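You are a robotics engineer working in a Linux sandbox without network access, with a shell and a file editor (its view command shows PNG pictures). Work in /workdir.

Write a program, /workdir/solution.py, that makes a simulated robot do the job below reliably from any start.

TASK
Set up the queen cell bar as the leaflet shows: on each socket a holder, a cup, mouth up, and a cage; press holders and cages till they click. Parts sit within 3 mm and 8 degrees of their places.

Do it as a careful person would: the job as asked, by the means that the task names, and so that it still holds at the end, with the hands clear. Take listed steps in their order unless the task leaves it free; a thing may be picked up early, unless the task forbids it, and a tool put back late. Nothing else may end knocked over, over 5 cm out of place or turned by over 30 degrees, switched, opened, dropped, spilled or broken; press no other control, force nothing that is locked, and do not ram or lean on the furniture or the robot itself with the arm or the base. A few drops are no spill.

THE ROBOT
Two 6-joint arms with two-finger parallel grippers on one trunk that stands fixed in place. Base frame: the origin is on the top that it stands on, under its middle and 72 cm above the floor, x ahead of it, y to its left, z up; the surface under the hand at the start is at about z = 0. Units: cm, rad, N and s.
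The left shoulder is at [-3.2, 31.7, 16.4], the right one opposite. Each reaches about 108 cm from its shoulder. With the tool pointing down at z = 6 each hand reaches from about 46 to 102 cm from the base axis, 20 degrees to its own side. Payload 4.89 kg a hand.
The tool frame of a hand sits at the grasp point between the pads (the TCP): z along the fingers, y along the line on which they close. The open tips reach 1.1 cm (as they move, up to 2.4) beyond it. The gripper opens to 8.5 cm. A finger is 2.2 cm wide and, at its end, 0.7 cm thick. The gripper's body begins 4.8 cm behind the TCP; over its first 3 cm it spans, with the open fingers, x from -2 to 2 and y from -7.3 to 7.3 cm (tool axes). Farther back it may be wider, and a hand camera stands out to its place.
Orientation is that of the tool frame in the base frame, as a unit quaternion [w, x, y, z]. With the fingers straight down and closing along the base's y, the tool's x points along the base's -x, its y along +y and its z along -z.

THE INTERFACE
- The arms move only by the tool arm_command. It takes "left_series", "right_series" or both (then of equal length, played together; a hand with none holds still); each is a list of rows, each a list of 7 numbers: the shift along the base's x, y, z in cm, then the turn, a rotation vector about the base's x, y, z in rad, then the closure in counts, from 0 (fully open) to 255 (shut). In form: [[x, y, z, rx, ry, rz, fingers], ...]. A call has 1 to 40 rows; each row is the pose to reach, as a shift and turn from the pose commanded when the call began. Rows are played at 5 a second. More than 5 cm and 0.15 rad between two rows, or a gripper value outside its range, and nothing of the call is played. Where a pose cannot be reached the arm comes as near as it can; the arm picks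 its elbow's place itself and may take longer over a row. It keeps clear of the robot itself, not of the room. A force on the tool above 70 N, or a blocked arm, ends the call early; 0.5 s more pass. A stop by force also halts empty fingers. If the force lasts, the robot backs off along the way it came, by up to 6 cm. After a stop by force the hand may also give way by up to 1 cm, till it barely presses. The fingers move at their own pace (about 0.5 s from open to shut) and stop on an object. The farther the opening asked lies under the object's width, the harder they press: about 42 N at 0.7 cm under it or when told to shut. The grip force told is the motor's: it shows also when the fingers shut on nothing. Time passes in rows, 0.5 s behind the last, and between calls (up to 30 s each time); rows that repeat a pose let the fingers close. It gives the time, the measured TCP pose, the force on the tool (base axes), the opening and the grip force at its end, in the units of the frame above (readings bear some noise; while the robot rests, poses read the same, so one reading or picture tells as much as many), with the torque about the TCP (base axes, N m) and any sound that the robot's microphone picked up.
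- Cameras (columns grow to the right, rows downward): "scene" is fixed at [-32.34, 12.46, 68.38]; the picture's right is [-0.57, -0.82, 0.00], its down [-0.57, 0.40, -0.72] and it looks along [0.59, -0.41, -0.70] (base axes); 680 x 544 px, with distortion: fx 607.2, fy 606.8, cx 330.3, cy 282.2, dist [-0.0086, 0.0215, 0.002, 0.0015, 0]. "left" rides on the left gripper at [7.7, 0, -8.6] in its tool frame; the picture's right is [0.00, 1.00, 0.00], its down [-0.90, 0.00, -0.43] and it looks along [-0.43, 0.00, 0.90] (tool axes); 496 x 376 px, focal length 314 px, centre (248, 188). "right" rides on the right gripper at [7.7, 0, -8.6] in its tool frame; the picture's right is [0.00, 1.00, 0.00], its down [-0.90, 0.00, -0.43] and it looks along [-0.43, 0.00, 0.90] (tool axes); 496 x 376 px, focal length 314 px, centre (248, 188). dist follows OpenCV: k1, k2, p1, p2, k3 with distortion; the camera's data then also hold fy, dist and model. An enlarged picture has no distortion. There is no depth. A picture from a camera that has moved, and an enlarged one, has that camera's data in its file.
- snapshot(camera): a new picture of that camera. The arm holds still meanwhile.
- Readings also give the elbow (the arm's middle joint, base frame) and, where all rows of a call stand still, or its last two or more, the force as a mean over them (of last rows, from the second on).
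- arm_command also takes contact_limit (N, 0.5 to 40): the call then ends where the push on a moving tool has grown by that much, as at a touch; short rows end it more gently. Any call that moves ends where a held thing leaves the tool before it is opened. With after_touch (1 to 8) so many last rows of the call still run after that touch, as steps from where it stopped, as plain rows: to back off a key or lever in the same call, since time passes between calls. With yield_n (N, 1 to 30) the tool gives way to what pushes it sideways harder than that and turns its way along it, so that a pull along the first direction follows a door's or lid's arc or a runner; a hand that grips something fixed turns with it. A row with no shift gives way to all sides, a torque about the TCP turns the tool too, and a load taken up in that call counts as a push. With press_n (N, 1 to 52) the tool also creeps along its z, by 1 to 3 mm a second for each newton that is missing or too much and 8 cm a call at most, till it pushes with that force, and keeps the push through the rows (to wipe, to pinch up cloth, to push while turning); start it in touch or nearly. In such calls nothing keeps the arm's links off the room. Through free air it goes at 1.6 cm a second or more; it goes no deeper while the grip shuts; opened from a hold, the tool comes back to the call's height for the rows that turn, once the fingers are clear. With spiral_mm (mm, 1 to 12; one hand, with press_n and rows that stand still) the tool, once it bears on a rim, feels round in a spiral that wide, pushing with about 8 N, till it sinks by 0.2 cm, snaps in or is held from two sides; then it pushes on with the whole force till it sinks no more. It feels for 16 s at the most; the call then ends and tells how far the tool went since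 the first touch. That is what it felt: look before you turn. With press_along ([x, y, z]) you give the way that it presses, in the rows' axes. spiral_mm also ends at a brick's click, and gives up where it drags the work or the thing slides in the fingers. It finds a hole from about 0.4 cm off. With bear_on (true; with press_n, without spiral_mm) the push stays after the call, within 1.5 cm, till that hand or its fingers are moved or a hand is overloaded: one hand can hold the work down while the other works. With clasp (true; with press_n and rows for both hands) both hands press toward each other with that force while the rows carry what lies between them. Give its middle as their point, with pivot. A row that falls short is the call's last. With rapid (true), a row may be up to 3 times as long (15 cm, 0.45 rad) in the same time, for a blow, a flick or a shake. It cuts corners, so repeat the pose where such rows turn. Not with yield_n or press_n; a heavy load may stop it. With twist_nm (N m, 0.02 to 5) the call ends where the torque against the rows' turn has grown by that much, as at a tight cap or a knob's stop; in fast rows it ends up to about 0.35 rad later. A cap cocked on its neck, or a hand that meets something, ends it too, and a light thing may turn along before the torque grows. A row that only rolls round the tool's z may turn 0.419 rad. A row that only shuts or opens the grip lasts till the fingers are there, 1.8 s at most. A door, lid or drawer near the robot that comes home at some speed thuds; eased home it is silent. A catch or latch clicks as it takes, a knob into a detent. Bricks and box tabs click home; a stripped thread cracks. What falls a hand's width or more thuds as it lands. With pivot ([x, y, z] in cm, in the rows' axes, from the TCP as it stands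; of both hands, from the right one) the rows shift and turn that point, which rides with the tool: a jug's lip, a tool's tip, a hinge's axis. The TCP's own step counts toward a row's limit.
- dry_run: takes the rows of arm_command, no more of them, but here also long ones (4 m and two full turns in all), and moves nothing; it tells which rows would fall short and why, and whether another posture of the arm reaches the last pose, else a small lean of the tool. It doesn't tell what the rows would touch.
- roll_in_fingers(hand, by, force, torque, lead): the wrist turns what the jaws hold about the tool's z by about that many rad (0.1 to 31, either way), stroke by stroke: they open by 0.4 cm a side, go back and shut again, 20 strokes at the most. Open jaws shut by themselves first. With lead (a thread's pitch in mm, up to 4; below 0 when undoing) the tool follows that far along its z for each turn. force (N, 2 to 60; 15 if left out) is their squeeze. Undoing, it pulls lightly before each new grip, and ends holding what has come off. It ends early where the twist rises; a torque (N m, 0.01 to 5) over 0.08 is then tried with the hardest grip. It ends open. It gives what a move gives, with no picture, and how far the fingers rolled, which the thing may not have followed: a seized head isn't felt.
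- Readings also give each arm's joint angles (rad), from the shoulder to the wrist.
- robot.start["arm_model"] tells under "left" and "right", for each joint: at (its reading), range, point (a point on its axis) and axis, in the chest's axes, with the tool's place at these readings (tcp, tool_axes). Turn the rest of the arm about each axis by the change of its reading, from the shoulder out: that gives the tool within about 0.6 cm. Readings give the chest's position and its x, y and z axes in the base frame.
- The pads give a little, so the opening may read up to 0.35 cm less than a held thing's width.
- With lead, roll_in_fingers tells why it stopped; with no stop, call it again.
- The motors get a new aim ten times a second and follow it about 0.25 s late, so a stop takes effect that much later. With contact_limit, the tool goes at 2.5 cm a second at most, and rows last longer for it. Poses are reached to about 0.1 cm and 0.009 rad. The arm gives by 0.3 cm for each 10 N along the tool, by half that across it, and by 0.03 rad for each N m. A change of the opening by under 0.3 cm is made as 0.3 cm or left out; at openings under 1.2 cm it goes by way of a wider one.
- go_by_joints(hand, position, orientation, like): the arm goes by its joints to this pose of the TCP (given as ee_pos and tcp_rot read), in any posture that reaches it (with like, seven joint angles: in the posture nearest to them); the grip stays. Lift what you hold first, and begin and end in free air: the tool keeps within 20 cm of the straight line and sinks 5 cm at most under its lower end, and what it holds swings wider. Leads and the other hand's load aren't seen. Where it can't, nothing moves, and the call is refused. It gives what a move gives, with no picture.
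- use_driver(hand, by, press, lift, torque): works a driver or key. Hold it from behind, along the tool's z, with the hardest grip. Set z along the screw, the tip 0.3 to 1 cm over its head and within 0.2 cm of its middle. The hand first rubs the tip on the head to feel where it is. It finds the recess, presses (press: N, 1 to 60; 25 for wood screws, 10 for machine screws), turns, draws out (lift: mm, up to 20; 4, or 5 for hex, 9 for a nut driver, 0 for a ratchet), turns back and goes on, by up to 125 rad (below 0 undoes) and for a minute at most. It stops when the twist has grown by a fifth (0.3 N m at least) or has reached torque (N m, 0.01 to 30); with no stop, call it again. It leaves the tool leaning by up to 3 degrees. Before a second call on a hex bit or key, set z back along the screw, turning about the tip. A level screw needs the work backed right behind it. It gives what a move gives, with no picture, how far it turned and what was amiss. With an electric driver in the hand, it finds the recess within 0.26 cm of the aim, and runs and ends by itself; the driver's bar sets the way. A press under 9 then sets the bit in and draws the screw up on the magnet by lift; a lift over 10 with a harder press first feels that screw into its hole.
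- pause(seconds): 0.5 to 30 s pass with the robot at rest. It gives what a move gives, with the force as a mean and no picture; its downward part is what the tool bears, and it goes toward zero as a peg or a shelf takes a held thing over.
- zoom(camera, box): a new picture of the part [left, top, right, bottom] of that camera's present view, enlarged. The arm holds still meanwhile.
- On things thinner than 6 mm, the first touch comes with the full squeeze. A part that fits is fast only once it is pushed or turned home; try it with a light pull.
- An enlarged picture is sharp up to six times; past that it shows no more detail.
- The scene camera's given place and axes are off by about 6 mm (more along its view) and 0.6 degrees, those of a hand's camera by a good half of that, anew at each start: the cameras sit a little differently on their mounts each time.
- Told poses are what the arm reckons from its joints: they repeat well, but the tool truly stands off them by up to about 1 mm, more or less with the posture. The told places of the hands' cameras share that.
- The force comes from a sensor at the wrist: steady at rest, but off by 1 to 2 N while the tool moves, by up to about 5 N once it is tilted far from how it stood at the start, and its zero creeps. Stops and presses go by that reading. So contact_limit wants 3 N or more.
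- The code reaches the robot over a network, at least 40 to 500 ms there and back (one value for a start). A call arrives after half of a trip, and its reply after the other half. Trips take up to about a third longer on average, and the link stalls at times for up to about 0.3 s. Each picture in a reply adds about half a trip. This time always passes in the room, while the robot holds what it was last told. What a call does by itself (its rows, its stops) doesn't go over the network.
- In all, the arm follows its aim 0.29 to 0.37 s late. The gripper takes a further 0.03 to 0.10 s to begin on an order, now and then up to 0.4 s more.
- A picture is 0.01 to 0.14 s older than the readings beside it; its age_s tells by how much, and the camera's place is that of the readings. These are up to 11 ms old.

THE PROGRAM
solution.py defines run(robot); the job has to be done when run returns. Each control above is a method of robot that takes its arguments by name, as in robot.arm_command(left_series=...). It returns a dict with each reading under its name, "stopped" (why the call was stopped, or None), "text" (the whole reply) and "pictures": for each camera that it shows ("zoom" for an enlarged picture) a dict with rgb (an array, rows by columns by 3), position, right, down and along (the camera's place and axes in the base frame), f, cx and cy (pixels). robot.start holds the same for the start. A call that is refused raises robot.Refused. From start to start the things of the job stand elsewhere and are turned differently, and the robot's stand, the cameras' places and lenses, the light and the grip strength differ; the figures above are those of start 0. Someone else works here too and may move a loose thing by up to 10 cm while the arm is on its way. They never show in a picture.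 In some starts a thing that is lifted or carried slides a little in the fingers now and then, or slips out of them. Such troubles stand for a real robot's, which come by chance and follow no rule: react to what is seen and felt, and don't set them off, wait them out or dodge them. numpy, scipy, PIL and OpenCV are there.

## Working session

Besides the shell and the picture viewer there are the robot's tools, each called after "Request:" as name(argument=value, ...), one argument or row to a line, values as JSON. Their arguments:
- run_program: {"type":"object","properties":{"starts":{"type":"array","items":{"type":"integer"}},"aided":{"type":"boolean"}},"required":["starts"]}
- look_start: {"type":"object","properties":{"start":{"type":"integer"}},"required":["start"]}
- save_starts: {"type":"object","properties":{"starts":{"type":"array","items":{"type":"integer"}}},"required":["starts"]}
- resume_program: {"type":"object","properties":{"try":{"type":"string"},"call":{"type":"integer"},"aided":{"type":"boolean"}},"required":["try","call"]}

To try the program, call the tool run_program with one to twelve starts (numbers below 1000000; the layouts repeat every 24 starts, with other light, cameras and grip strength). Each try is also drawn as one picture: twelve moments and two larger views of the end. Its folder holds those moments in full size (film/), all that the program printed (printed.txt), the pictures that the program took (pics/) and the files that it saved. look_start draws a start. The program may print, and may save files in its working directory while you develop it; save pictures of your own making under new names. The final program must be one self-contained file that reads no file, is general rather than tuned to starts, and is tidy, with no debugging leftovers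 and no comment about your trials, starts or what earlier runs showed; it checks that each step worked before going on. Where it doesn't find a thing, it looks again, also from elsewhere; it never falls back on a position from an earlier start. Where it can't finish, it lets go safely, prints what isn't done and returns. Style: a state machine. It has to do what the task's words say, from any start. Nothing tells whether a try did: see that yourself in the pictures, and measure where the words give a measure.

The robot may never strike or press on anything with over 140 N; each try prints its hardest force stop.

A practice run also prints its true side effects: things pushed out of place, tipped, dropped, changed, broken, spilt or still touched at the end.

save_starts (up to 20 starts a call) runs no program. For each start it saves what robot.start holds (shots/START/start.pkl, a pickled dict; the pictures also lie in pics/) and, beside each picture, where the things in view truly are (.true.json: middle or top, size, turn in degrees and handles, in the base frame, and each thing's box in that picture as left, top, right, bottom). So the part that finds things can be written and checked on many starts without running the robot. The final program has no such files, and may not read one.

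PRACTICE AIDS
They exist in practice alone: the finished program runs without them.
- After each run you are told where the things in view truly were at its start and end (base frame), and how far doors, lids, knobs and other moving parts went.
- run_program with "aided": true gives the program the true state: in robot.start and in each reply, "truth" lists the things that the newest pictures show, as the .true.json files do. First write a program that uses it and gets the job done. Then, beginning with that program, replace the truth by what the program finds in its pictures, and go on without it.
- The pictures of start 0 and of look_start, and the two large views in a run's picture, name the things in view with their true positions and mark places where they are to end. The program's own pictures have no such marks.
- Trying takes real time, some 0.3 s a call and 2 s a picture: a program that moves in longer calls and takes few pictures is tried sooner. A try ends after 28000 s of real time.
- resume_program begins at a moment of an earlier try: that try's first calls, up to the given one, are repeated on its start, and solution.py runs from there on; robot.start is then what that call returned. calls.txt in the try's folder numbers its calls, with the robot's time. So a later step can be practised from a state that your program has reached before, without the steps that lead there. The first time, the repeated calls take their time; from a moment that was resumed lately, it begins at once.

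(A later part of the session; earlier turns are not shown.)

```bash
cd /workdir && cat src/30_vision.py
```

```text
# -------------------------------------------------------------------- pictures

class Picture:
    """A hand camera's picture; pose is the camera's (x right, y down, z along)."""

    def __init__(self, data, pose, screens=(), bench_colour=0.0):
        self.rgb = cv2.GaussianBlur(data["rgb"].astype(np.float32), (0, 0), 0.7)
        self.focal, self.centre = data["f"], np.array([data["cx"], data["cy"]]) - 0.5
        self.size = np.array(self.rgb.shape[1::-1])
        self.pose, self.eye = pose, pose[:3, 3]
        self.screens = np.reshape(screens, (-1, 4))  # balls that hide what is behind them
        self.bench_colour = bench_colour
        red, green, blue = np.moveaxis(np.log(self.rgb + 10), -1, 0)
        self.colour = np.float32(np.stack([red - green, green - blue, green], -1) - bench_colour)

    def pixels(self, points):
        seen = local(self.pose, points)
        return self.centre + self.focal * seen[..., :2] / np.maximum(seen[..., 2:], 0.1)

    def scale(self, point):
        """Pixels to a cm at this point."""
        return self.focal / max(local(self.pose, point)[2], 1.0)

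    def at_height(self, pixels, height):
        rays = (pixels - self.centre) / self.focal @ self.pose[:3, :2].T + self.pose[:3, 2]
        return self.eye + rays * (height - self.eye[2]) / np.minimum(rays[..., 2:], -0.05)

    def shows(self, points, margin=0.05):
        pixels = self.pixels(points)
        free = to_capsule(self.screens[:, :3], self.eye, points, self.screens[:, 3]) > margin
        return ((pixels > 3) & (pixels < self.size - 4)).all(-1) & free.all(-1)

    def read(self, image, points):
        return sample(image, self.pixels(points))

    def cover(self, *bodies):
        """The pixels that convex bodies with these corners cover."""
        mask = np.zeros(self.rgb.shape[:2], np.uint8)
        for corners in bodies:
            if (local(self.pose, corners)[:, 2] > 1.0).any():
                pixels = np.clip(self.pixels(corners), -2e4, 2e4)
                cv2.fillConvexPoly(mask, cv2.convexHull(np.round(pixels).astype(np.int32)), 1)
        return mask > 0

    def balance(self, bench):
        """Takes the colour of these pixels for the bench's, if there are enough of them."""
        offset = np.median(self.colour[bench], 0) if bench.mean() > 0.05 else 0.0
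        self.colour -= offset
        self.bench_colour = self.bench_colour + offset
        return self.bench_colour

    def pale(self):
        redness, _, brightness = np.moveaxis(self.colour, -1, 0)
        return (redness < -0.05) & (brightness > 0.0)

    def coloured_like(self, kind):
        """The pixels that have the colour of this kind of part."""
        redness, yellowness, brightness = np.moveaxis(self.colour, -1, 0)
        if kind is CAGE:
            return (yellowness + 0.5 * brightness > 0.27) & (redness < 0.1)
        if kind is CUP:
            return (redness + 0.1 * brightness > 0.1) & (yellowness > 0.1)
        green, step = self.rgb[..., 1], int(0.4 * self.focal / self.eye[2]) + 1
        around = cv2.resize(cv2.medianBlur(np.uint8(green[::step, ::step]), 17), green.shape[::-1])
        return (redness < -0.05) & (redness > -0.35) & (yellowness < 0.05) & (green > 1.1 * around)

    def relief(self, part):
        """The image in which a part's outline stands out; a cage's holes are filled in."""
        if part.kind is not CAGE:
            return self.rgb
        size = 2 * int(0.3 * self.scale(part.centre)) + 3
        yellow = np.clip(self.rgb @ np.float32([-0.6, 2.0, -1.6]), 0, None)
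        disc = cv2.getStructuringElement(cv2.MORPH_ELLIPSE, (size, size))
        return cv2.morphologyEx(yellow, cv2.MORPH_CLOSE, disc)[..., None]


def sample(image, pixels):
    places = np.float32(pixels).reshape(len(np.atleast_2d(pixels)), -1, 2)
    values = cv2.remap(np.float32(image), places, None, cv2.INTER_LINEAR, borderMode=cv2.BORDER_REPLICATE)
    return values.reshape(pixels.shape[:-1] + image.shape[2:])


# ------------------------------------------------------------ fitting outlines

def dashes(points):
    """A line through points, as pairs of points."""
    return np.stack([points[:-1], points[1:]], 1)


def straight(start, end, count):
    return dashes(np.linspace(start, end, count + 1))


def projected(picture, outline):
    """Middles and normals of an outline's dashes in a picture."""
    ends = picture.pixels(outline)
    return ends.mean(1), unit((ends[:, 1] - ends[:, 0])[:, ::-1] * (1, -1))


def best_shift(image, middles, normals, reach, blur):
    """The shift, of at most reach pixels, that lays most dashes on edges, and their share."""
    step = max(blur / 1.2, 1.0)
    offsets = step * np.arange(-int(reach / step) - 1, int(reach / step) + 2)
    shifts = grid(offsets, offsets)
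    smooth = cv2.GaussianBlur(image, (0, 0), blur).reshape(image.shape)
    ahead, behind = (sample(smooth, (middles + side * blur * normals)[:, None] + shifts) for side in (1, -1))
    contrast = norm(ahead - behind)
    scores = (contrast / (contrast + 15.0)).mean(0) * (1 - 0.08 * (norm(shifts) / offsets[-1]) ** 2)
    return shifts[scores.argmax()], scores.max()


def nearest_edges(image, middles, normals, reach):
    """How far along its normal each dash is from an edge, and that edge's contrast."""
    offsets = np.arange(-reach - 1.5, reach + 1.6, 0.5)
    sideways = np.multiply.outer(normals[:, ::-1] * (1, -1), [-1.5, 0.0, 1.5]).swapaxes(1, 2)
    pixels = (middles[:, None] + sideways)[:, :, None] + offsets[:, None] * normals[:, None, None]
    profile = sample(image, pixels).mean(1)
    slope, offsets = norm(profile[:, 2:] - profile[:, :-2]), offsets[2:-2]
    before, here, after = slope[:, :-2], slope[:, 1:-1], slope[:, 2:]
    merit = np.sqrt(here) * ((here >= before) & (here > after)) * np.exp(-(offsets / reach) ** 2)
    best = np.arange(len(middles)), merit.argmax(1)
    between = (after - before)[best] / np.maximum(2 * here - before - after, 1e-6)[best]
    return offsets[best[1]] + 0.25 * np.clip(between, -1, 1), here[best] * (merit[best] > 0)


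def fit_pose(views, outline, guess, spread, slack):
    """Moves a pose until its outline lies on the edges in the views (picture, image).

    outline(pose, picture) gives the dashes in the pose's own frame, spread how far each of
    its three shifts and turns may be off, slack how far to search. Gives the pose and the
    share of the outline that was found.
    """
    spread, values, found = np.array(spread), np.zeros(6), 0.0

    def pose_at(values):
        return guess @ small_pose(values * spread)

    def misses(values):
        pose = pose_at(values)
        return np.concatenate([dot(picture.pixels(place(pose, points)) - aims, normals)
                               for picture, points, aims, normals in matches] + [0.5 * values] * 6)

    for reach in (None, 7.0, 5.0, 3.0, 3.0, 2.0):
        pose, matches, shown = pose_at(values), [], 0
        for picture, image in views:
            lines = outline(pose, picture)
            lines = lines[picture.shows(place(pose, lines.mean(1)))]
            if len(lines) < 12:
                continue
            points, scale = lines.mean(1), picture.scale(place(pose, lines.mean((0, 1))))
            middles, normals = projected(picture, place(pose, lines))
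            shown += len(lines)
            if reach is None:
                shift, _ = best_shift(image, middles, normals, slack * scale, 1.2 + 0.02 * scale)
                matches += [(picture, points, middles + shift, way) for way in np.eye(2)]
            else:
                offsets, contrast = nearest_edges(image, middles, normals, reach)
                aims, sharp = middles + offsets[:, None] * normals, contrast > 2.5
                matches.append((picture, points[sharp], aims[sharp], normals[sharp]))
        if not shown:
            return guess, 0.0
        result = least_squares(misses, values, loss="cauchy", f_scale=(reach or 200.0) / 3, max_nfev=12)
        values, found = result.x, (abs(result.fun[:-36]) < 1.3).sum() / shown
    return pose_at(values), found


def pad_outline(_pose, _picture):
    """Edges of the fully opened fingers' pads, in the tool frame."""
    lines = np.vstack([
        straight((1.1, 4.935, -2.4), (1.1, 4.935, 0.6), 10), straight((1.1, 4.425, -2.4), (1.1, 4.425, 0.6), 10),
        straight((-1.1, 4.275, -2.1), (-1.1, 4.275, 0.5), 10), straight((-0.6, 4.275, 1.14), (0.6, 4.275, 1.14), 8),
        straight((1.1, 4.5, -2.615), (1.1, 4.87, -2.615), 6), straight((0.98, 4.38, 0.96), (0.98, 4.82, 0.96), 6)])
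    return np.vstack([lines, lines * (1, -1, 1)])


def bar_outline(pose, picture):
    """Edges of the pale wood that shows between the sockets' plates."""
    eye, lines = local(pose, picture.eye), []
    for side in (-1, 1):
        for x in np.add(SOCKETS, side * PLATE_HALF_LENGTH):
            z = BAR_TOP if (eye[0] - x) * side > 0 else PLATE_TOP
            lines.append(straight((x, -1.1, z), (x, 1.1, z), 6))
        for x in np.add(SOCKETS[1:], SOCKETS[:-1]) / 2:
            lines.append(straight((x - 1.2, 0, BAR_TOP), (x + 1.2, 0, BAR_TOP), 7) + (0, side * BAR_HALF_WIDTH, 0))
    return np.vstack(lines)


def leaflet_face(across, up):
    """Points of the leaflet's sloping face, in its frame."""
    across, up = grid(across, up).T
    return np.column_stack([across, up * np.cos(LEAFLET_SLOPE), up * np.sin(LEAFLET_SLOPE)])


def leaflet_outline(_pose, _picture):
    corners = leaflet_face([-LEAFLET_HALF_WIDTH, LEAFLET_HALF_WIDTH], [0.0, 22.0])
    return np.vstack([straight(corners[a], corners[b], 16) for a, b in ((0, 1), (0, 2), (2, 3))])


def tube_outline(part, eye):
    """What the eye sees of a part's rims and flanks."""
    kind, sight = part.kind, eye - part.centre
    height = sight @ part.axis + kind.length / 2
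    flank = np.arccos(min(kind.radius / max(norm(np.cross(sight, part.axis)), 1e-6), 1.0))
    lines = []
    for end, facing in ((0.0, height < 0), (kind.length, height > kind.length)):
        first, last = (flank, 2 * np.pi + (-flank if kind is CAGE else flank)) if facing else (-flank, flank)
        angles = np.linspace(first, last, int(5 * (last - first)) + 1)
        edge = (kind.bevel, kind.radius) if unit(sight) @ part.axis > 0.7 else (0.0, kind.radius - kind.bevel / 2)
        lines.append(dashes(part.ring(*((end, kind.radius) if end else edge), angles, sight)))
        if facing and end and part.known and kind is not CAGE:
            lines.append(dashes(part.ring(end - HOLDER_CHAMFER * (kind is HOLDER), kind.bore, angles, sight)))
    count = int(10 * norm(np.cross(unit(sight), part.axis)))
    for angle in (-flank, flank):
        for low, high in ((0.1, 1.0), (5.6, 6.4)) if kind is CAGE else ((0.1, kind.length - 0.1),):
            lines.append(straight(*part.ring(np.array([low, high]), kind.radius - 0.015, angle, sight), count))
    return np.vstack(lines)


def fit_part(picture, part, axes, spread, slack):
    """The part as the picture shows it, moved along and about these axes, and the share found."""
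    guess = make_pose(axes, part.centre)
    own = part.moved(np.linalg.inv(guess))
    pose, found = fit_pose([(picture, picture.relief(part))],
                           lambda pose, _: tube_outline(own, local(pose, picture.eye)), guess, spread, slack)
    return own.moved(pose), found


# -------------------------------------------------------------- finding things

def best_fit(fits):
    return max(fits, key=lambda fit: fit[1], default=(None, 0.0))


def find_pads(pictures, tool):
    """Where the tool seems to be in pictures of its open fingers, and the share found."""
    views = [(picture, picture.rgb) for picture in pictures]
    sight = unit(tool[:3, 3] - pictures[0].eye)
    spread = (0.5, 0.5, 0.5, 0.008, 0.008, 0.008)
    pose, _ = best_fit(fit_pose(views, pad_outline, shifted(tool, depth * sight), spread, 1.1)
                       for depth in np.linspace(-0.9, 0.9, 7))
    return fit_pose(views, pad_outline, make_pose(tool[:3, :3], pose[:3, 3]), spread, 0.05)


def find_bar(picture):
    """The pose at which the bar's pattern of pale and dark patches fits best, and how well."""
    pitch, middle = 0.4, picture.at_height(picture.centre, BAR_TOP)
    across, along = np.meshgrid(pitch * np.arange(-7, 8), pitch * np.arange(-42, 43))
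    wood = (abs(across) < BAR_HALF_WIDTH) & (abs(along) < 15.0)
    pattern = np.float32(wood & (abs(along[..., None] - SOCKETS).min(-1) > PLATE_HALF_LENGTH))
    steps = pitch * np.arange(-150, 151)
    plane = grid(steps, steps, [BAR_TOP]).reshape(len(steps), -1, 3)
    best = None, 0.0
    for yaw in np.radians(np.arange(-180, 0, 3)):
        points = place(flat_pose(*middle[:2], yaw), plane)
        match = cv2.matchTemplate(picture.read(picture.rgb[..., 1], points), pattern, cv2.TM_CCOEFF_NORMED)
        points = points[42:-42, 7:-7]
        for end in (-12.0, 12.0):
            pixels = picture.pixels(points + end * level(yaw))
            match[((pixels < 0) | (pixels > picture.size)).any(-1)] = 0
        if match.max() > best[1]:
            best = flat_pose(*points.reshape(-1, 3)[match.argmax(), :2], yaw), match.max()
    return best


def find_leaflet(pictures, bar):
    """The leaflet's pose, from its pale face and the bench around it, or None."""
    width = LEAFLET_HALF_WIDTH
    inside = leaflet_face(np.linspace(1.2 - width, width - 1.2, 9), [1.2, 8.0, 16.0])
    outside = np.vstack([grid(np.linspace(-width, width, 12), [-1.5], [0]),
                         leaflet_face([-width - 1.5, width + 1.5], [0.0, 2.0, 4.0, 6.0])])
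    poses = np.array([bar @ flat_pose(*values) for values in grid(
        np.arange(-36, 37, 1.5), np.arange(8, 42, 1.5), np.radians(np.arange(-40, 41, 4)))])
    points = np.vstack([inside, outside]) @ poses[:, :3, :3].swapaxes(1, 2) + poses[:, None, :3, 3]
    scores = 0.0
    for picture in pictures:
        votes = np.where(picture.pale(), 1.0, -1.0) * (picture.colour[..., 2] > -1.0)
        scores += picture.read(np.pad(votes[1:-1, 1:-1], 1), points) @ np.r_[[1] * len(inside), [-1] * len(outside)]
    pose, found = fit_pose([(picture, picture.rgb) for picture in pictures], leaflet_outline,
                           poses[scores.argmax()], (2, 2, 0, 0, 0, 0.1), 1.0)
    return pose if found > 0.4 else None


def find_skeps(pictures, bar):
    """Columns (foot, radius, height) around the large straw-coloured things on the bench."""
    along, across = np.arange(-70, 71, 1.5), np.arange(-40, WALL_BEHIND_BAR, 1.5)
    points = place(bar, grid(along, across, [8.0])).reshape(len(along), -1, 3)
    votes = 0
    for picture in pictures:
        size = int(7.0 * picture.focal / picture.eye[2]) | 1
        redness, yellowness, brightness = np.moveaxis(cv2.blur(picture.colour, (5, 5)), -1, 0)
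        straw = np.uint8((yellowness + 0.7 * np.minimum(brightness, 0) > 0.2) & (redness < 0.2))
        straw = cv2.morphologyEx(straw, cv2.MORPH_OPEN, cv2.getStructuringElement(cv2.MORPH_ELLIPSE, (size, size)),
                                 borderType=cv2.BORDER_CONSTANT, borderValue=0)
        votes += picture.shows(points) * np.where(picture.read(straw, points) > 0.5, 1.0, -0.9)
    count, labels = cv2.connectedComponents(np.uint8(votes > 0))
    circles = [cv2.minEnclosingCircle(np.float32(points[labels == label][:, :2])) for label in range(1, count)]
    return [(np.array(foot), 0.85 * radius, 1.5 * radius) for foot, radius in circles if radius > 5.5]


def resting(kind, spot, axis):
    """A part that stands or lies on the spot."""
    return Part(kind, spot + UP * (kind.length / 2 if abs(axis[2]) > 0.7 else kind.radius), axis)


def colour_share(picture, part):
    """How much of the place where the part should show has its colour."""
    inside = picture.cover(part.hull())
    return picture.coloured_like(part.kind)[inside].sum() / max(inside.sum(), 1)


def stands_out(picture, part):
    """The share of a part's silhouette along which it differs from what is around it."""
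    ways, middle = level(circle(48))[:, :2], picture.pixels(part.centre)
    extents = ((picture.pixels(part.hull()) - middle) @ ways.T).max(0)
    edge = middle + ways * (extents / np.maximum(ways @ ways.T, 1e-6)).min(1)[:, None]
    step = 0.1 * picture.scale(part.centre) * ways
    change = sample(picture.colour, edge + step) - sample(picture.colour, edge - step)
    shown = picture.shows(picture.at_height(edge, part.centre[2]))
    return (norm(change * (2.0, 1.5, 1.0)) > 0.15)[shown].sum() / max(shown.sum(), 30)


def fit_resting(picture, part, slack):
    """Measures a part that rests on something, and rates how well it is seen."""
    ends = (1, -1) if part.kind is CUP and not part.known and part.lying else (1,)
    guesses = [replace(part, axis=end * swing(part.axis, np.cross(UP, part.axis), turn))
               for turn in ((0.0, -0.06, 0.06) if part.lying else (0.0,)) for end in ends]
    spread = (1, 1, 0, 0, 0, 0.3 * part.lying)
    seen, found = best_fit(fit_part(picture, guess, np.eye(3), spread, slack) for guess in guesses)
    seen.axis *= np.sign(seen.axis @ part.axis)
    if part.kind is CAGE:
        return seen, found * (colour_share(picture, seen) > 0.35)
    distinct = stands_out(picture, seen) * (colour_share(picture, seen) > 0.3)
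    return seen, found * (distinct > 0.75) + 0.12 * (distinct > 0.95)


def fit_held(picture, part, jaws, slack):
    """Measures a part between jaws that close along this line; it may have slid or swung in them."""
    axes = np.column_stack([np.cross(jaws, part.axis), jaws, part.axis])
    across = unit(np.cross(jaws, picture.eye - part.centre))
    fits = [fit_part(picture, replace(part, centre=part.centre + slide * across), axes,
                     (0.4, 0.05, 0.4, 0, 0, 0), 0.12) for slide in np.arange(-slack, slack + 0.1, 0.2)]
    slid = max(fits, key=lambda fit: fit[1] - 0.15 * norm(fit[0].centre - part.centre))
    swung = fit_part(picture, slid[0], axes, (0.4, 0.05, 0.4, 0, 0.05, 0), 0.12)
    return swung if swung[1] > slid[1] + 0.2 else slid


def find_part(picture, kind, point, room):
    """The part that stands or lies in the direction of the point, and how well it is seen."""
    image, scale = picture.relief(Part(kind, point, UP)), picture.scale(point)
    pixel, fits = picture.pixels(point), []
    for floor in room.floors(point, 4.0):
        guesses = []
        for axis in [UP, *level(circle(15) / 2)]:
            height = resting(kind, floor * UP, axis).centre[2]
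            guess = Part(kind, picture.at_height(pixel, height), axis)
            if floor in room.floors(guess.centre, 0.5 * kind.length):
                outline = projected(picture, tube_outline(guess, picture.eye))
                shift, score = best_shift(image, *outline, 0.45 * kind.length * scale,
                                          1.0 + 0.02 * kind.length * scale)
                guess.centre = picture.at_height(pixel + shift, height)
                guesses.append((score + 0.3 * (not guess.lying), guess))
        for _, guess in sorted(guesses, key=lambda guess: -guess[0])[:4]:
            part, found = fit_resting(picture, guess, 0.1)
            if floor in room.floors(part.centre) and (kind is CAGE or stands_out(picture, part) > 0.93):
                fits.append((part, found - 0.05 * (part.lying != (kind is CAGE))))
    return best_fit(fits)


def likely_pixels(picture, room, kind, also_on_bar):
    """The pixels that may show a loose part of this kind that isn't known yet."""
    known = [part for part in room.mounted_parts() + room.loose if part.kind in (kind, CAGE)]
    mask = picture.coloured_like(kind) & ~picture.cover(*(part.hull(0.6) for part in known))
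    bar = picture.cover(*room.bar_corners(0.3))
    if kind is CAGE:
        pixels = np.argwhere(mask)[:, ::-1]
        mask[mask] = room.on_bench(picture.at_height(pixels, 0.0), BENCH_BORDER)
    if kind is CAGE or not (mask & bar).any():
        return mask
    glow = picture.colour.sum(-1)
    brighter = glow > np.median(glow[bar & mask if kind is CUP else bar]) + 0.4 * (kind is CUP)
    on_bar = np.uint8(mask & brighter & also_on_bar)
    return mask & ~bar | (cv2.morphologyEx(on_bar, cv2.MORPH_OPEN, np.ones((2, 2))) > 0)


def largest_patch(picture, mask, kind):
    """The middle and the pixels of the largest patch that may be such a part, or None."""
    scale = picture.focal / picture.eye[2]
    size = int(0.6 * scale) | 1
    closed = cv2.morphologyEx(np.uint8(mask), cv2.MORPH_CLOSE, np.ones((size, size), np.uint8))
    _, labels, stats, middles = cv2.connectedComponentsWithStats(closed)
    for label in 1 + np.argsort(-stats[1:, cv2.CC_STAT_AREA]):
        point = picture.at_height(middles[label], 1.4)
        area = stats[label, cv2.CC_STAT_AREA] / picture.scale(point) ** 2 / (2 * kind.radius * kind.length)
        if 0.15 < area < 5.0:
            return point, labels == label
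    return None


def open_bench(picture, room):
    """The pixels in which nothing large hides the bench."""
    width, height = picture.size // 4
    points = picture.at_height(4 * grid(range(height), range(width))[:, ::-1] + 1.5, 1.4)
    free = picture.shows(points, 0.3) & room.on_bench(points) & (unit(picture.eye - points)[:, 2] > 0.6)
    free[free] = room.in_sight(picture.eye, points[free])
    return cv2.resize(np.uint8(free).reshape(height, width), picture.size, interpolation=cv2.INTER_NEAREST) > 0


def has_wide_bore(picture, holder):
    """Whether a holder's near end takes a cup, or has the narrower bore for a peg; None if unsure."""
    radii = np.arange(0.52, 0.66, 0.005)
    angles = np.add.outer([-np.pi / 2, np.pi / 2], np.linspace(-0.3, 0.3, 13))
    rims = holder.ring(HOLDER.length - HOLDER_CHAMFER, radii[:, None, None, None], angles,
                       picture.eye - holder.centre)
    slopes = abs(np.gradient(picture.read(picture.colour[..., 2], rims).mean(2), axis=0))
    bores = radii[slopes.argmax(0)]
    if bores.max() < 0.578 and slopes.max(0).min() > 0.02:
        return False
    return True if bores.min() > 0.588 or not holder.lying else None


def is_hollow(picture, part):
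    """Whether the near end of a cup or a cage is hollow rather than flat; None if unsure."""
    def shades(radii, angles):
        return np.log(picture.read(picture.rgb[..., 0], part.ring(kind.length, radii, angles)) + 10)

    kind = part.kind
    radii, angles = grid(kind.bore * np.linspace(0.2, 0.75 if kind is CUP else 1.0, 8), circle(36)).T
    face = shades(radii[:, None], angles)
    slopes = np.column_stack([radii * np.cos(angles), radii * np.sin(angles), np.ones_like(radii)])
    roughness = np.std(face - slopes @ np.linalg.lstsq(slopes, face, rcond=None)[0])
    if kind is CAGE:
        return None if 0.032 < roughness < 0.048 else roughness > 0.04
    rim = np.median(shades(kind.bore + 0.035, circle(36)) - shades(kind.bore - 0.065, circle(36)))
    if rim > 0.1 and roughness > 0.015:
        return True
    return False if rim < 0.05 and roughness < 0.02 else None


def with_ends_told(picture, part):
    """The part with its axis toward its top, if the picture shows which end is near."""
    kind = part.kind
    turned = replace(part, axis=part.axis * np.sign((picture.eye - part.centre) @ part.axis))
    if (unit(picture.eye - turned.along(kind.length)) @ turned.axis < 0.4
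            or not picture.shows(turned.ring(kind.length, kind.bore, circle(12))).all()):
        return part
    answer = has_wide_bore(picture, turned) if kind is HOLDER else is_hollow(picture, turned)
    if answer is None:
        return part
    is_top = answer != (kind is CAGE)
    return replace(turned, axis=turned.axis if is_top else -turned.axis, known=True)
```

```bash
cd /workdir && cat src/40_hand.py
```

```text
# ------------------------------------------------------------------- the hands

ROW_SHIFT, ROW_TURN, CALL_ROWS, CALL_TURN = 4.5, 0.135, 38, 2.7
CARRY_SHIFT = 2.5  # a part is carried more gently
COUNTS_PER_CM = 29.94


class Interrupted(Exception):
    """A move through free air has ended early or has fallen short."""


def camera_pose(data):
    axes = np.column_stack([data["right"], data["down"], data["along"]])
    return make_pose(Rotation.from_matrix(axes).as_matrix(), data["position"])


class Hand:
    """One arm with its gripper, force sensor and camera."""

    def __init__(self, robot, name):
        self.robot, self.name, self.arm = robot, name, Arm(name, robot.start)
        self.opening = FULL_OPENING  # what the fingers were last told
        self.held = None             # the part between them, in the tool frame
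        self.seen_held = None        # ... and where the camera last saw it
        self.clicked = False
        self.read(robot.start)
        self.lens = robot.start["pictures"][name]
        self.told_mount = np.linalg.inv(self.pose) @ camera_pose(self.lens)
        self.mount = self.told_mount
        self.bench_colour = np.zeros(3)

    def read(self, reply):
        turn = Rotation.from_quat(np.roll(reply[self.name + "_tcp_rot"], -1))
        self.pose = make_pose(turn.as_matrix(), reply[self.name + "_ee_pos"])
        self.force = np.array(reply[self.name + "_ft_force"])
        self.width, self.squeeze = reply[self.name + "_width"], reply[self.name + "_grasp_force"]
        self.clicked |= "snap" in str(reply.get("heard"))
        joints = self.arm.solve(self.pose)
        told = np.delete(reply[self.name + "_joint angles"], 2)
        self.arm.joints = joints if abs(joints - told).max() < 0.2 else told

    def holding(self):
        return (self.held is not None and self.squeeze > 5.0
                and -0.4 < self.width - self.held.span() < 0.25)

    def height_of_held(self):
        return place(self.pose, self.held.along(0.0))[2]

    def play(self, moves, opening=None, **options):
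        """Plays shifts and turns from the commanded pose, then sets the opening; tells of a stop."""
        openings = [self.opening] * len(moves) + [self.opening if opening is None else opening]
        counts = np.clip(np.round((FULL_OPENING - np.array(openings)) * COUNTS_PER_CM), 0, 255)
        rows = [[*map(float, move), int(count)] for move, count in zip([*moves, moves[-1]], counts)]
        reply = self.robot.arm_command(**{self.name + "_series": rows}, **options)
        self.read(reply)
        if not reply["stopped"]:
            self.opening = openings[-1]
        return reply["stopped"]

    def set_opening(self, opening):
        self.play([np.zeros(6)], opening)

    def nudge(self, shift):
        """Shifts the commanded pose, whatever the tool bears on."""
        return self.play([np.r_[shift, 0, 0, 0]])

    def glide(self, pose, step=2.0, opening=None, **options):
        """Goes straight to a pose that is near."""
        move = difference(pose, self.pose)
        count = min(int(max(norm(move[:3]) / step, norm(move[3:]) / ROW_TURN)) + 1, CALL_ROWS)
        return self.play(np.linspace(0, move, count + 1)[1:], opening, **options)

    def follow(self, way, opening=None):
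        """Goes through free air along joint angles, easing in and out."""
        poses = self.arm.forward(way)
        turns = Rotation.from_matrix(poses[1:, :3, :3] @ poses[:-1, :3, :3].swapaxes(1, 2))
        efforts = np.maximum(norm(np.diff(poses[:, :3, 3], axis=0)) / (CARRY_SHIFT if self.held else ROW_SHIFT),
                             turns.magnitude() / ROW_TURN)
        count = int(efforts.sum()) + 3
        pace = np.minimum(3, np.minimum(np.arange(1, count + 1), np.arange(count, 0, -1)))
        marks = np.cumsum(pace) / pace.sum() * efforts.sum()
        poses = self.arm.forward(np.column_stack(
            [np.interp(marks, np.r_[0, np.cumsum(efforts)], joint) for joint in way.T]))
        origin = self.pose
        while len(poses):
            moves = difference(poses[:CALL_ROWS], origin)
            moves = moves[np.maximum.accumulate(norm(moves[:, 3:])) < CALL_TURN]
            stopped = self.play(moves, opening if len(moves) == len(poses) else None)
            misses = norm(difference(poses[:len(moves)], self.pose) * (1, 1, 1, 10, 10, 10))
            if stopped or misses[-1] > 0.8:
                self.arm.shun(poses[min(misses.argmin() + 1, len(moves) - 1)])
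                raise Interrupted(stopped or "the arm fell short")
            origin, poses = poses[len(moves) - 1], poses[len(moves):]

    def shoot(self, points=None, screened=True):
        """A new picture, enlarged around the points if any are given."""
        if points is None:
            data = self.robot.snapshot(camera=self.name)["pictures"][self.name]
        else:
            whole = Picture(self.lens, self.pose @ self.mount)
            pixels = whole.pixels(np.reshape(points, (-1, 3)))
            half = whole.size * np.clip((np.ptp(pixels, axis=0) / whole.size).max(), 1 / 6, 0.98) / 2
            middle = np.clip((pixels.min(0) + pixels.max(0)) / 2, half, whole.size - half)
            box = [float(value) for value in (*(middle - half), *(middle + half))]
            data = self.robot.zoom(camera=self.name, box=box)["pictures"]["zoom"]
        self.pose = camera_pose(data) @ np.linalg.inv(self.told_mount)
        balls = hand_balls(self.width)
        balls = balls[balls[:, 2] > -7.0] if screened else balls[:0]
        screens = np.column_stack([place(self.pose, balls[:, :3]), balls[:, 3]])
        return Picture(data, self.pose @ self.mount, screens, self.bench_colour)

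    def see_held(self, guess, slack):
        """Where the camera sees the held part, in the tool frame; None if it doesn't."""
        picture = self.shoot(guess.moved(self.pose).hull(0.8), False)
        part, found = fit_held(picture, guess.moved(self.pose), self.pose[:3, 1], slack)
        return part.moved(np.linalg.inv(self.pose)) if found > 0.4 else None

    def track_held(self):
        """Follows the held part if it has slid since it was last seen; tells whether it is seen."""
        before, now = self.seen_held, self.see_held(self.seen_held, 0.8)
        if now is None:
            return False
        slide, sight = now.centre - before.centre, unit(before.centre - self.mount[:3, 3])
        if (norm(np.cross(slide, sight)) > 0.1 or norm(slide) > 0.1 + 0.2 * now.kind.radius
                or norm(now.axis - before.axis) > 0.02):
            self.held, self.seen_held = replace(now, centre=self.held.centre + slide), now
        return True

    def calibrate(self):
        """Finds how the camera truly sits, from its view of the open fingers."""
        pictures = [self.shoot(place(self.pose, grid((-1.3, 1.3), (3.7 * side, 5.5 * side), (-3.2, 2.0))), False)
                    for side in (-1, 1)]
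        seeming, found = find_pads(pictures, self.pose)
        if found > 0.85:
            self.mount = np.linalg.inv(seeming) @ self.pose @ self.mount
        return found > 0.85
```

```bash
cd /workdir && cat src/50_job.py | head -420
```

```text
# --------------------------------------------------------------------- the job

WELL_SEEN = 0.65    # share of its outline that has to be found of a new part
STILL_THERE = 0.55  # ... and of one that is where it is expected
MOST_ROUNDS = 110   # of choosing a part or recovering
MOST_TILT = np.radians(7.5)
TIP_PUSH = 52.0     # hardest push with the finger tips


class State(Enum):
    GET_READY = auto()
    FIND_BAR = auto()
    FIND_LEAFLET = auto()
    SEARCH = auto()
    CHOOSE = auto()
    INSPECT = auto()
    APPROACH = auto()
    PICK = auto()
    ALIGN = auto()
    INSERT = auto()
    RELEASE = auto()
    VERIFY = auto()
    PUSH_HOME = auto()
    REVIEW = auto()
    PUT_DOWN = auto()
    RECOVER = auto()
    LET_GO = auto()
    FINISH = auto()
    DONE = auto()


class Job:
    """The state machine: each state is the method of its name, which returns the next state."""

    def __init__(self, robot):
        self.robot = robot
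        self.hands = [Hand(robot, "left"), Hand(robot, "right")]
        self.room = Room([hand.arm for hand in self.hands])
        self.hand = self.hands[0]  # the one at work
        self.grip = None           # of the part in work
        self.overviews = []
        self.lost = []             # parts that were not where they had been seen
        self.search_from = None
        self.sweeps = 0            # searches in a row that left a part unfound
        self.rounds = 0
        self.attempts = 0          # of the present step with the part in work
        self.reviewed = 0          # steps of the leaflet that have been looked over
        self.unloaded = 0.0        # the force reading in free air

    def run(self):
        state = State.GET_READY
        while state is not State.DONE:
            try:
                state = getattr(self, state.name.lower())()
            except (Interrupted, self.robot.Refused) as trouble:
                print(f"{state.name} was interrupted: {trouble}")
                state = State.RECOVER
        for index, count in enumerate(self.room.mounted):
            lacking = ", ".join(kind.name for kind in STEPS[count:])
            print(f"Socket {index + 1}:", f"not done: {lacking}" if lacking else "complete")

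    # Moving

    def move(self, hand, joints, opening=None):
        way = None if np.isnan(joints).any() else self.room.route(hand.arm, joints, hand.width, hand.held)
        if way is None:
            hand.arm.shun(hand.arm.forward(joints))
            raise Interrupted("there is no clear way")
        hand.follow(way, opening)

    def rest(self, hand):
        posture = rest_posture(self.room, hand.arm)
        if travel(hand.arm, posture) > 0.2:
            self.move(hand, posture, FULL_OPENING)

    def use(self, arm):
        """Gives the work to this arm; the other one makes way."""
        for hand in self.hands:
            if hand.arm is arm:
                self.hand = hand
            else:
                self.rest(hand)

    def look_at(self, target, distance, directions=(UP,), tolerance=0.6):
        """Brings a hand's camera to a view of the target; tells whether that has worked."""
        views = [(*with_other_at_rest(self.room, hand.arm, viewing_posture, hand.mount, target,
                                      distance, directions, tolerance), hand) for hand in self.hands]
        cost, joints, hand = min(views, key=lambda view: view[0] + (view[2] is not self.hand))
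        if not np.isfinite(cost):
            return False
        try:
            self.use(hand.arm)
            self.move(hand, joints, FULL_OPENING)
        except Interrupted as trouble:
            print(f"A view was given up: {trouble}")
            return False
        return True

    def over_socket(self, height):
        """The tool pose that holds the part on the socket's axis, its lower end at this height."""
        held = self.hand.held
        axes = tool_axes(bearing(self.grip.target[:3, 0]), lean_of(held.axis))
        return holding_poses(held, axes, self.room.socket(self.grip.socket, height))

    def push(self, limit, lowest):
        """Pushes down in small steps, giving way sideways, till it clicks; then eases off."""
        hand, clicked = self.hand, self.hand.clicked
        for _ in range(24):
            load = hand.force - self.unloaded
            if hand.clicked != clicked or load[2] > limit or hand.pose[2, 3] < lowest:
                break
            step = np.clip((limit - load[2]) / 45, 0.12, 0.3)
            hand.nudge(np.r_[0.008 * load[:2], -step])
        for _ in range(4):
            load = hand.force - self.unloaded
            if load[2] < 5.0:
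                break
            hand.nudge(load[2] / 33 * UP)

    # Measuring

    def measure_bar(self, picture, slack):
        """Corrects the bar's pose by this picture; tells whether the bar was seen."""
        picture.screens = np.vstack([picture.screens, *map(part_balls, self.room.mounted_parts())])
        pose, found = fit_pose([(picture, picture.rgb)], bar_outline, self.room.bar,
                               (slack, slack, 0, 0, 0, 0.02 * slack), slack)
        if found > 0.5:
            self.room.bar = pose
        return found > 0.5

    def measure_socket(self):
        """Measures the bar from over the socket, or from farther back if the fingers hide it."""
        hand, room = self.hand, self.room
        for back in (0.0, 2.5, 5.0):
            pose = self.over_socket(hand.held.kind.entry + OVER_SOCKET + 0.5 * back)
            joints = hand.arm.solve(shifted(pose, -back * level(bearing(pose[:3, 0]))))
            if not back or room.clearance(hand.arm, joints, hand.width, hand.held) > 0:
                self.move(hand, joints)
                picture = hand.shoot(room.around_socket(self.grip.socket))
                picture.screens = np.vstack([picture.screens, part_balls(hand.held.moved(hand.pose))])
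                if self.measure_bar(picture, 0.5):
                    return True
        return False

    def measure_seated(self, index, kind):
        """The part of this kind on a socket, from the present view; None if it isn't seen."""
        part = self.room.seated(index, kind)
        picture = self.hand.shoot(np.vstack([part.hull(0.8), self.room.around_socket(index)]))
        seen, found = fit_part(picture, part, np.eye(3), (0.02, 0.02, 0.6, 0.02, 0.02, 0), 0.7)
        placed = norm((seen.centre - part.centre)[:2]) < 0.45 and seen.axis[2] > np.cos(0.35)
        if found > STILL_THERE and placed and colour_share(picture, seen) > 0.2:
            return with_ends_told(picture, seen)
        return None

    def look_for_seated(self, index, kind):
        """The same, but before it gives None it also looks from two other places."""
        room = self.room
        beside_bar = [unit(UP + side * room.bar[:3, 1]) for side in (0.8, -0.8)]
        seen = self.measure_seated(index, kind)
        for distance in (28.0, 21.0):
            if seen is None and self.look_at(room.socket(index, kind.entry), distance, beside_bar, 0.35):
                self.measure_bar(self.hand.shoot(room.around_socket(index)), 0.5)
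                seen = self.measure_seated(index, kind)
                if seen is None:
                    self.hand.arm.shun(self.hand.pose)
        return seen

    def take_stock(self, also_on_bar=False):
        """Brings the list of loose parts up to date; gives the picture and its view of the bench."""
        room, hand = self.room, self.hand
        picture = hand.shoot()
        bench = open_bench(picture, room)
        bare = bench & ~picture.cover(*room.bar_corners(0.3), *(p.hull() for p in room.mounted_parts()))
        hand.bench_colour = picture.balance(bare)
        room.loose = [part for part in room.loose if not picture.read(bare, part.hull()).all()
                      or colour_share(picture, part) > (0.35 if part.kind is CAGE else 0.08)]
        for kind in reversed(STEPS):
            mask = likely_pixels(picture, room, kind, also_on_bar and room.missing(kind) > 0) & bench
            for _ in range(7):
                patch = largest_patch(picture, mask, kind)
                if patch is None:
                    break
                part = self.examine(picture, kind, patch[0])
                if part is None or picture.read(bench, part.hull()).mean() < 0.5:
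                    mask &= ~patch[1]
                else:
                    room.loose = [other for other in room.loose if not overlap(other, part)] + [part]
                    mask &= ~picture.cover(part.hull(0.6))
        return picture, bench

    def examine(self, picture, kind, point):
        """The part of this kind that an enlarged picture shows around a point, or None."""
        corners = (0.7 * kind.length + 0.8) * grid((-1, 1), (-1, 1)) @ picture.pose[:3, :2].T
        close = self.hand.shoot(point + corners)
        part, found = find_part(close, kind, point, self.room)
        if found < WELL_SEEN or any(overlap(part, other) for other in self.room.mounted_parts()):
            return None
        part.failures = max((old.failures for old in self.lost if overlap(old, part)), default=0)
        return with_ends_told(close, part) if part.lying and kind is CAGE else part

    def sweep(self, spots, reach):
        """While a part is lacking, looks at the spots that are within reach; gives those not seen."""
        direction = unit(UP + 0.5 * level(2.4 * self.sweeps) * bool(self.sweeps))
        while len(spots) and self.room.lacks_parts() and norm((spots[0] - self.search_from)[:2]) < reach:
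            unseen = norm(spots - spots[0]) > 3.5
            if self.look_at(spots[0], 36.0 if self.sweeps else 48.0, [direction], 0.8):
                picture, bench = self.take_stock()
                unseen &= picture.read(cv2.erode(np.uint8(bench), np.ones((11, 11))), spots) < 0.5
            spots = spots[unseen]
        return spots

    def sweep_cradle(self):
        """While a part is lacking, looks closely along both sides of the bar."""
        room = self.room
        spots = grid([-11.0, 0.0, 11.0], [-2.5, 2.5], [BAR_TOP])
        for spot in spots[np.argsort(norm(spots - local(room.bar, self.search_from)))]:
            direction = unit(UP + 0.16 * spot[1] * room.bar[:3, 1])
            if room.lacks_parts() and self.look_at(place(room.bar, spot), 26.0, [direction], 0.3):
                self.take_stock(also_on_bar=True)

    # Setbacks

    def fail(self, weight=1.0):
        self.grip.part.failures += weight

    def lose(self, near):
        """Gives up what was known of the part in work, so that it is looked for."""
        self.fail()
        self.lost.append(self.grip.part)
        self.room.loose = [part for part in self.room.loose if part is not self.grip.part]
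        self.hand.held, self.grip, self.search_from = None, None, near
        return State.SEARCH

    # The states

    def get_ready(self):
        """Raises the hands and finds how their cameras sit."""
        for hand in self.hands:
            for roll in (0.0, 0.7, -0.7):
                self.move(hand, rest_posture(self.room, hand.arm) + (0, 0, 0, 0, 0, roll), FULL_OPENING)
                if hand.calibrate():
                    break
            self.overviews.append((hand, hand.shoot()))
        return State.FIND_BAR

    def find_bar(self):
        finds = [(*find_bar(picture), picture) for _, picture in self.overviews]
        for spot in grid([25, 50], [0, -25, 25], [BAR_TOP]):
            if best_fit(finds)[1] < 0.7 and self.look_at(spot, 62.0):
                picture = self.hand.shoot()
                self.overviews.append((self.hand, picture))
                finds.append((*find_bar(picture), picture))
        for self.room.bar, match, picture in sorted(finds, key=lambda find: -find[1]):
            if match > 0.6 and self.measure_bar(picture, 1.0):
                self.search_from = self.room.bar[:3, 3]
                return State.FIND_LEAFLET
        print("The bar was not found.")
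        self.room.bar = None
        return State.FINISH

    def find_leaflet(self):
        """Finds the leaflet's stand and other large things, to keep clear of them."""
        room = self.room
        around_bar = place(room.bar, grid((-45, 45), (-20, 12), [0]))
        for spot in place(room.bar, grid([0, 25, -25], [10], [2])):
            if self.look_at(spot, 62.0):
                self.overviews.append((self.hand, self.hand.shoot()))
            for hand, picture in self.overviews:
                hand.bench_colour = picture.balance(picture.cover(around_bar))
            pictures = [picture for _, picture in self.overviews if picture.bench_colour.any()]
            room.leaflet, room.bulky = find_leaflet(pictures, room.bar), find_skeps(pictures, room.bar)
            if room.leaflet is not None:
                break
        return State.SEARCH

    def search(self):
        """Looks the bench over, outward from search_from, till every part is accounted for."""
        room = self.room
        spots = grid(*(np.arange(low + 2, high, 3) for low, high in zip(*BENCH)), [1.4])
        order = np.argsort(norm((spots - local(room.bar, self.search_from)) * (1, 1.6, 0)))
        spots = place(room.bar, spots[order])
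        spots = spots[room.to_furniture(spots) > 0]
        if self.lost or self.sweeps:
            spots = self.sweep(spots, 18.0)
            self.sweep_cradle()
        self.sweep(spots, np.inf)
        self.sweeps = self.sweeps + 1 if room.lacks_parts() else 0
        return State.CHOOSE

    def choose(self):
        """Picks the next part of the leaflet's first unfinished step, and a grip for it."""
        room, self.grip = self.room, None
        self.rounds += 1
        if self.rounds > MOST_ROUNDS:
            return State.FINISH
        if min(room.mounted) > self.reviewed:
            return State.REVIEW
        for kind in STEPS:
            sockets = room.sockets_for(kind)
            if not sockets:
                continue
            parts = [part for part in room.loose if part.kind is kind and part.failures < MOST_FAILURES]
            unsure = [part for part in parts if part.in_doubt and (part.lying or part.failures)]
            if unsure:
                nearest = min(unsure, key=lambda part: norm(part.centre - self.hand.pose[:3, 3]))
                self.grip = Grip(self.hand.arm, nearest)
                return State.INSPECT
            self.grip = best_grip(room, self.hand.arm, parts, sockets)
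            if self.grip is not None:
                return State.APPROACH
            for part in parts:
                part.failures = MOST_FAILURES
            if room.missing(kind) > 0 and self.sweeps < 3:
                return State.SEARCH
        return State.FINISH

    def inspect(self):
        """Looks into one end of a lying part."""
        part = self.grip.part
        part.looks += 1
        if self.look_at(part.centre, 25.0, [unit(UP + side * part.axis) for side in (1.2, -1.2)], 0.3):
            picture = self.hand.shoot(part.hull(1.6))
            seen, found = fit_resting(picture, part, 0.7)
            seen = with_ends_told(picture, seen)
            if found < STILL_THERE or not seen.known:
                self.hand.arm.shun(self.hand.pose)
            if found < STILL_THERE:
                return self.lose(part.centre)
            part.centre, part.axis, part.known = seen.centre, seen.axis, seen.known
        return State.CHOOSE

    def approach(self):
        """Goes to just before the grip, and checks that the part and its neighbours haven't moved."""
        room, grip, part = self.room, self.grip, self.grip.part
        self.use(grip.arm)
        self.move(self.hand, grip.arm.solve(shifted(grip.pose, grip.approach)), grip.opening)
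        planned_gap = room.clearance(grip.arm, grip.arm.solve(grip.pose), grip.opening, skip=part)
        self.take_stock()
        picture = self.hand.shoot(part.hull(1.6))
        seen, found = fit_resting(picture, part, 0.7)
        if part not in room.loose or found < STILL_THERE:
            grip.arm.shun(grip.pose)
            return self.lose(part.centre)
        turn = np.cross(part.axis, seen.axis)[2]
        grip.pose = flat_pose(*seen.centre[:2], turn) @ flat_pose(*-part.centre[:2], 0.0) @ grip.pose
        if norm(seen.centre - part.centre) > 0.8 or abs(turn) > 0.15:
            seen.known = False
        seen = with_ends_told(picture, seen)
        as_planned = seen.axis @ part.axis > 0 and (seen.known or not seen.in_doubt and (not seen.lying or grip.socket is None))
        part.centre, part.axis, part.known = seen.centre, seen.axis, seen.known
        gap = room.clearance(grip.arm, grip.arm.solve(grip.pose), grip.opening, skip=part)
        if as_planned and gap > min(planned_gap, 0.0) - 0.05:
            return State.PICK
        self.fail(0.5)
        return State.CHOOSE

    def pick(self):
        """Takes the part, checks that the fingers feel it and the camera sees it, and lifts it."""
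        hand, grip, kind = self.hand, self.grip, self.grip.part.kind
        hand.glide(grip.pose, 0.5, contact_limit=6.0)
        if norm(hand.pose[:3, 3] - grip.pose[:3, 3]) < 0.35:
            held = grip.part.moved(np.linalg.inv(hand.pose))
            squared = (0, 1, 0) if held.span() == kind.length else (1, 0, 1)
            hand.held = replace(held, centre=held.centre * (1, 0, 1), axis=unit(held.axis * squared))
            hand.set_opening(held.span() - kind.squeeze)
        if not hand.holding():
            hand.arm.shun(grip.pose)
            hand.set_opening(grip.opening)
            hand.glide(shifted(grip.pose, grip.approach), 1.5)
            return self.lose(grip.part.centre)
        self.room.loose.remove(grip.part)
        self.attempts, hand.clicked = 0, False
        if grip.socket is not None:
            hand.seen_held = hand.see_held(hand.held, 0.2) or hand.held
        hand.glide(shifted(grip.pose, grip.approach), 1.5)
        if not hand.holding():
            return State.RECOVER
        return State.PUT_DOWN if grip.socket is None else State.ALIGN

    def align(self):
        """Brings the part over the socket, and measures both till they are in line."""
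        hand, index, kind = self.hand, self.grip.socket, self.grip.part.kind
        for _ in range(3 if self.measure_socket() else 0):
            hand.glide(self.over_socket(kind.entry + OVER_SOCKET))
            if not hand.holding():
                return State.RECOVER
            before, seen = hand.held, hand.track_held()
            begin, _ = pad_cover(hand.held, np.eye(4)[None])
            seated = hand.arm.solve(self.over_socket(kind.seat))
            if begin < 0.5 * kind.bare or self.room.clearance(hand.arm, seated, hand.width, skip=index) < -0.1:
                break
            if seen and hand.held is before:
                return State.INSERT
        hand.arm.shun(hand.pose)
        self.fail()
        return State.PUT_DOWN

    def insert(self):
        """Lowers the part, feels for the way in if it meets a rim, and presses as the grip allows."""
        hand, kind = self.hand, self.grip.part.kind
        self.unloaded = hand.force
        hand.glide(self.over_socket(kind.seat), 0.2, contact_limit=4.0)
        if hand.holding() and kind.caught < hand.height_of_held() < kind.caught + 0.5:
            hand.play(np.zeros((2, 6)), press_n=6.0, spiral_mm=3.0, press_along=[0.0, 0.0, -1.0])
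        if not hand.holding():
            return State.RECOVER
        if hand.height_of_held() > kind.caught:
            hand.glide(self.over_socket(kind.entry + OVER_SOCKET))
            self.attempts += 1
            self.fail(0.4)
            return State.ALIGN if self.attempts < 2 else State.PUT_DOWN
        if kind.press:
            self.push(kind.press, self.over_socket(kind.seat - 0.4)[2, 3])
        return State.RELEASE

    def release(self):
        hand, kind = self.hand, self.grip.part.kind
        hand.held, self.attempts = None, 0
```

```bash
cd /workdir && sed -n 418,700p src/50_job.py
```

```text
    def release(self):
        hand, kind = self.hand, self.grip.part.kind
        hand.held, self.attempts = None, 0
        hand.set_opening(2 * kind.radius + 1.0)
        hand.glide(shifted(hand.pose, (HOVER + 1.0) * UP), 1.5)
        return State.VERIFY

    def verify(self):
        """A part is mounted when it is seen upright on its seat and, if it should, has clicked."""
        room, index, kind = self.room, self.grip.socket, self.grip.part.kind
        clicked = any(hand.clicked and hand.arm is self.grip.arm for hand in self.hands)
        room.unfinished.add(index)
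        seen = self.look_for_seated(index, kind)
        if seen is None:
            room.unfinished.remove(index)
            return self.lose(room.socket(index))
        self.attempts += 1
        down = seen.along(0.0)[2] < kind.seat + (0.45 if clicked else 0.3)
        home = down and seen.axis[2] > np.cos(MOST_TILT) and (clicked or not kind.press)
        if home or clicked and self.attempts > 2:
            room.unfinished.remove(index)
            room.mounted[index] += 1
            return State.CHOOSE
        return State.PUSH_HOME if self.attempts <= 3 else State.CHOOSE

    def push_home(self):
        """Presses on the part's top with the finger tips."""
        self.use(self.grip.arm)
        hand, room, index, kind = self.hand, self.room, self.grip.socket, self.grip.part.kind
        opening = 0.7 * (kind is HOLDER)
        yaws = circle(24)
        poses = make_pose(tool_axes(yaws, 0 * yaws), room.socket(index, kind.seat + kind.length + PAD_TIP))
        joints = hand.arm.solve(poses)
        gaps = room.clearance(hand.arm, joints, opening, skip=index)
        home = poses[np.argmin(tightness(gaps) + travel(hand.arm, joints) + reluctance(hand.arm, joints))]
        self.move(hand, hand.arm.solve(shifted(home, 2.5 * UP)), opening)
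        self.unloaded = hand.force
        hand.glide(home, 0.2, contact_limit=4.0)
        if kind.press:
            self.push(TIP_PUSH, home[2, 3] - 0.5)
        hand.glide(shifted(home, HOVER * UP), 1.5, 2 * kind.radius + 1.5)
        return State.VERIFY

    def review(self):
        """After each step of the leaflet: checks that its part is still on every socket."""
        room = self.room
        beside_bar = [unit(UP + side * room.bar[:3, 1]) for side in (0.8, -0.8)]
        self.look_at(place(room.bar, [0, 0, PEG_TOP]), 28.0, beside_bar, 0.35)
        for index, count in enumerate(room.mounted):
            if self.look_for_seated(index, STEPS[count - 1]) is None:
                room.mounted[index] -= 1
                self.search_from = room.socket(index)
        self.reviewed = min(room.mounted)
        return State.SEARCH

    def put_down(self):
        """Brings the held part to an open place, to be taken anew."""
        hand, grip = self.hand, self.grip
        if grip.socket is not None or grip.target is None:
            pivoted = np.cross(hand.held.axis, grip.part.axis @ grip.pose[:3, :3])[1]
            tilt = lean_of(grip.pose[2, :3]) + pivoted
            places = resting_places(self.room, hand.arm, hand.held, tilt, hand.pose[:3, 3])
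            grip.socket, grip.target, hand.held.known = None, next(places, grip.pose), False
        target, grip.target = grip.target, None
        self.move(hand, hand.arm.solve(shifted(target, HOVER * UP)))
        return State.LET_GO

    def let_go(self):
        """Lowers the held part straight down till it rests on something, and opens the fingers."""
        hand, kind = self.hand, self.grip.part.kind
        part = hand.held.moved(hand.pose)
        spot = part.centre * (1, 1, 0)
        hand.glide(resting_poses(hand.held, hand.pose[None, :3, :3], spot)[0], 0.35, contact_limit=4.0)
        axis = unit(part.axis * ((1, 1, 0) if part.lying else UP))
        self.room.loose.append(replace(resting(kind, spot, axis), known=part.known,
                                       failures=self.grip.part.failures + 0.5))
        hand.set_opening(hand.held.span() + 1.5)
        hand.held, self.grip = None, None
        hand.glide(shifted(hand.pose, HOVER * UP), 1.5)
        return State.CHOOSE

    def recover(self):
        """After a stop or a failed grip: sets down what is still held, looks for what is not."""
        hand, room, grip = self.hand, self.room, self.grip
        self.rounds += 1
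        if self.rounds > MOST_ROUNDS + 10:
            return State.DONE
        if room.bar is None:
            return State.GET_READY
        if grip is None:
            return State.CHOOSE
        self.fail()
        if grip.part in room.loose:
            return State.CHOOSE
        if hand.holding():
            self.attempts += 1
            return State.PUT_DOWN if self.attempts < 6 else State.LET_GO
        if grip.socket in room.unfinished:
            return State.VERIFY
        if grip.socket is not None and norm((hand.pose[:3, 3] - room.socket(grip.socket))[:2]) < 4.0:
            return State.RELEASE
        hand.set_opening(grip.opening)
        return self.lose(hand.pose[:3, 3])

    def finish(self):
        for hand in self.hands:
            self.rest(hand)
        return State.DONE


def run(robot):
    Job(robot).run()
```

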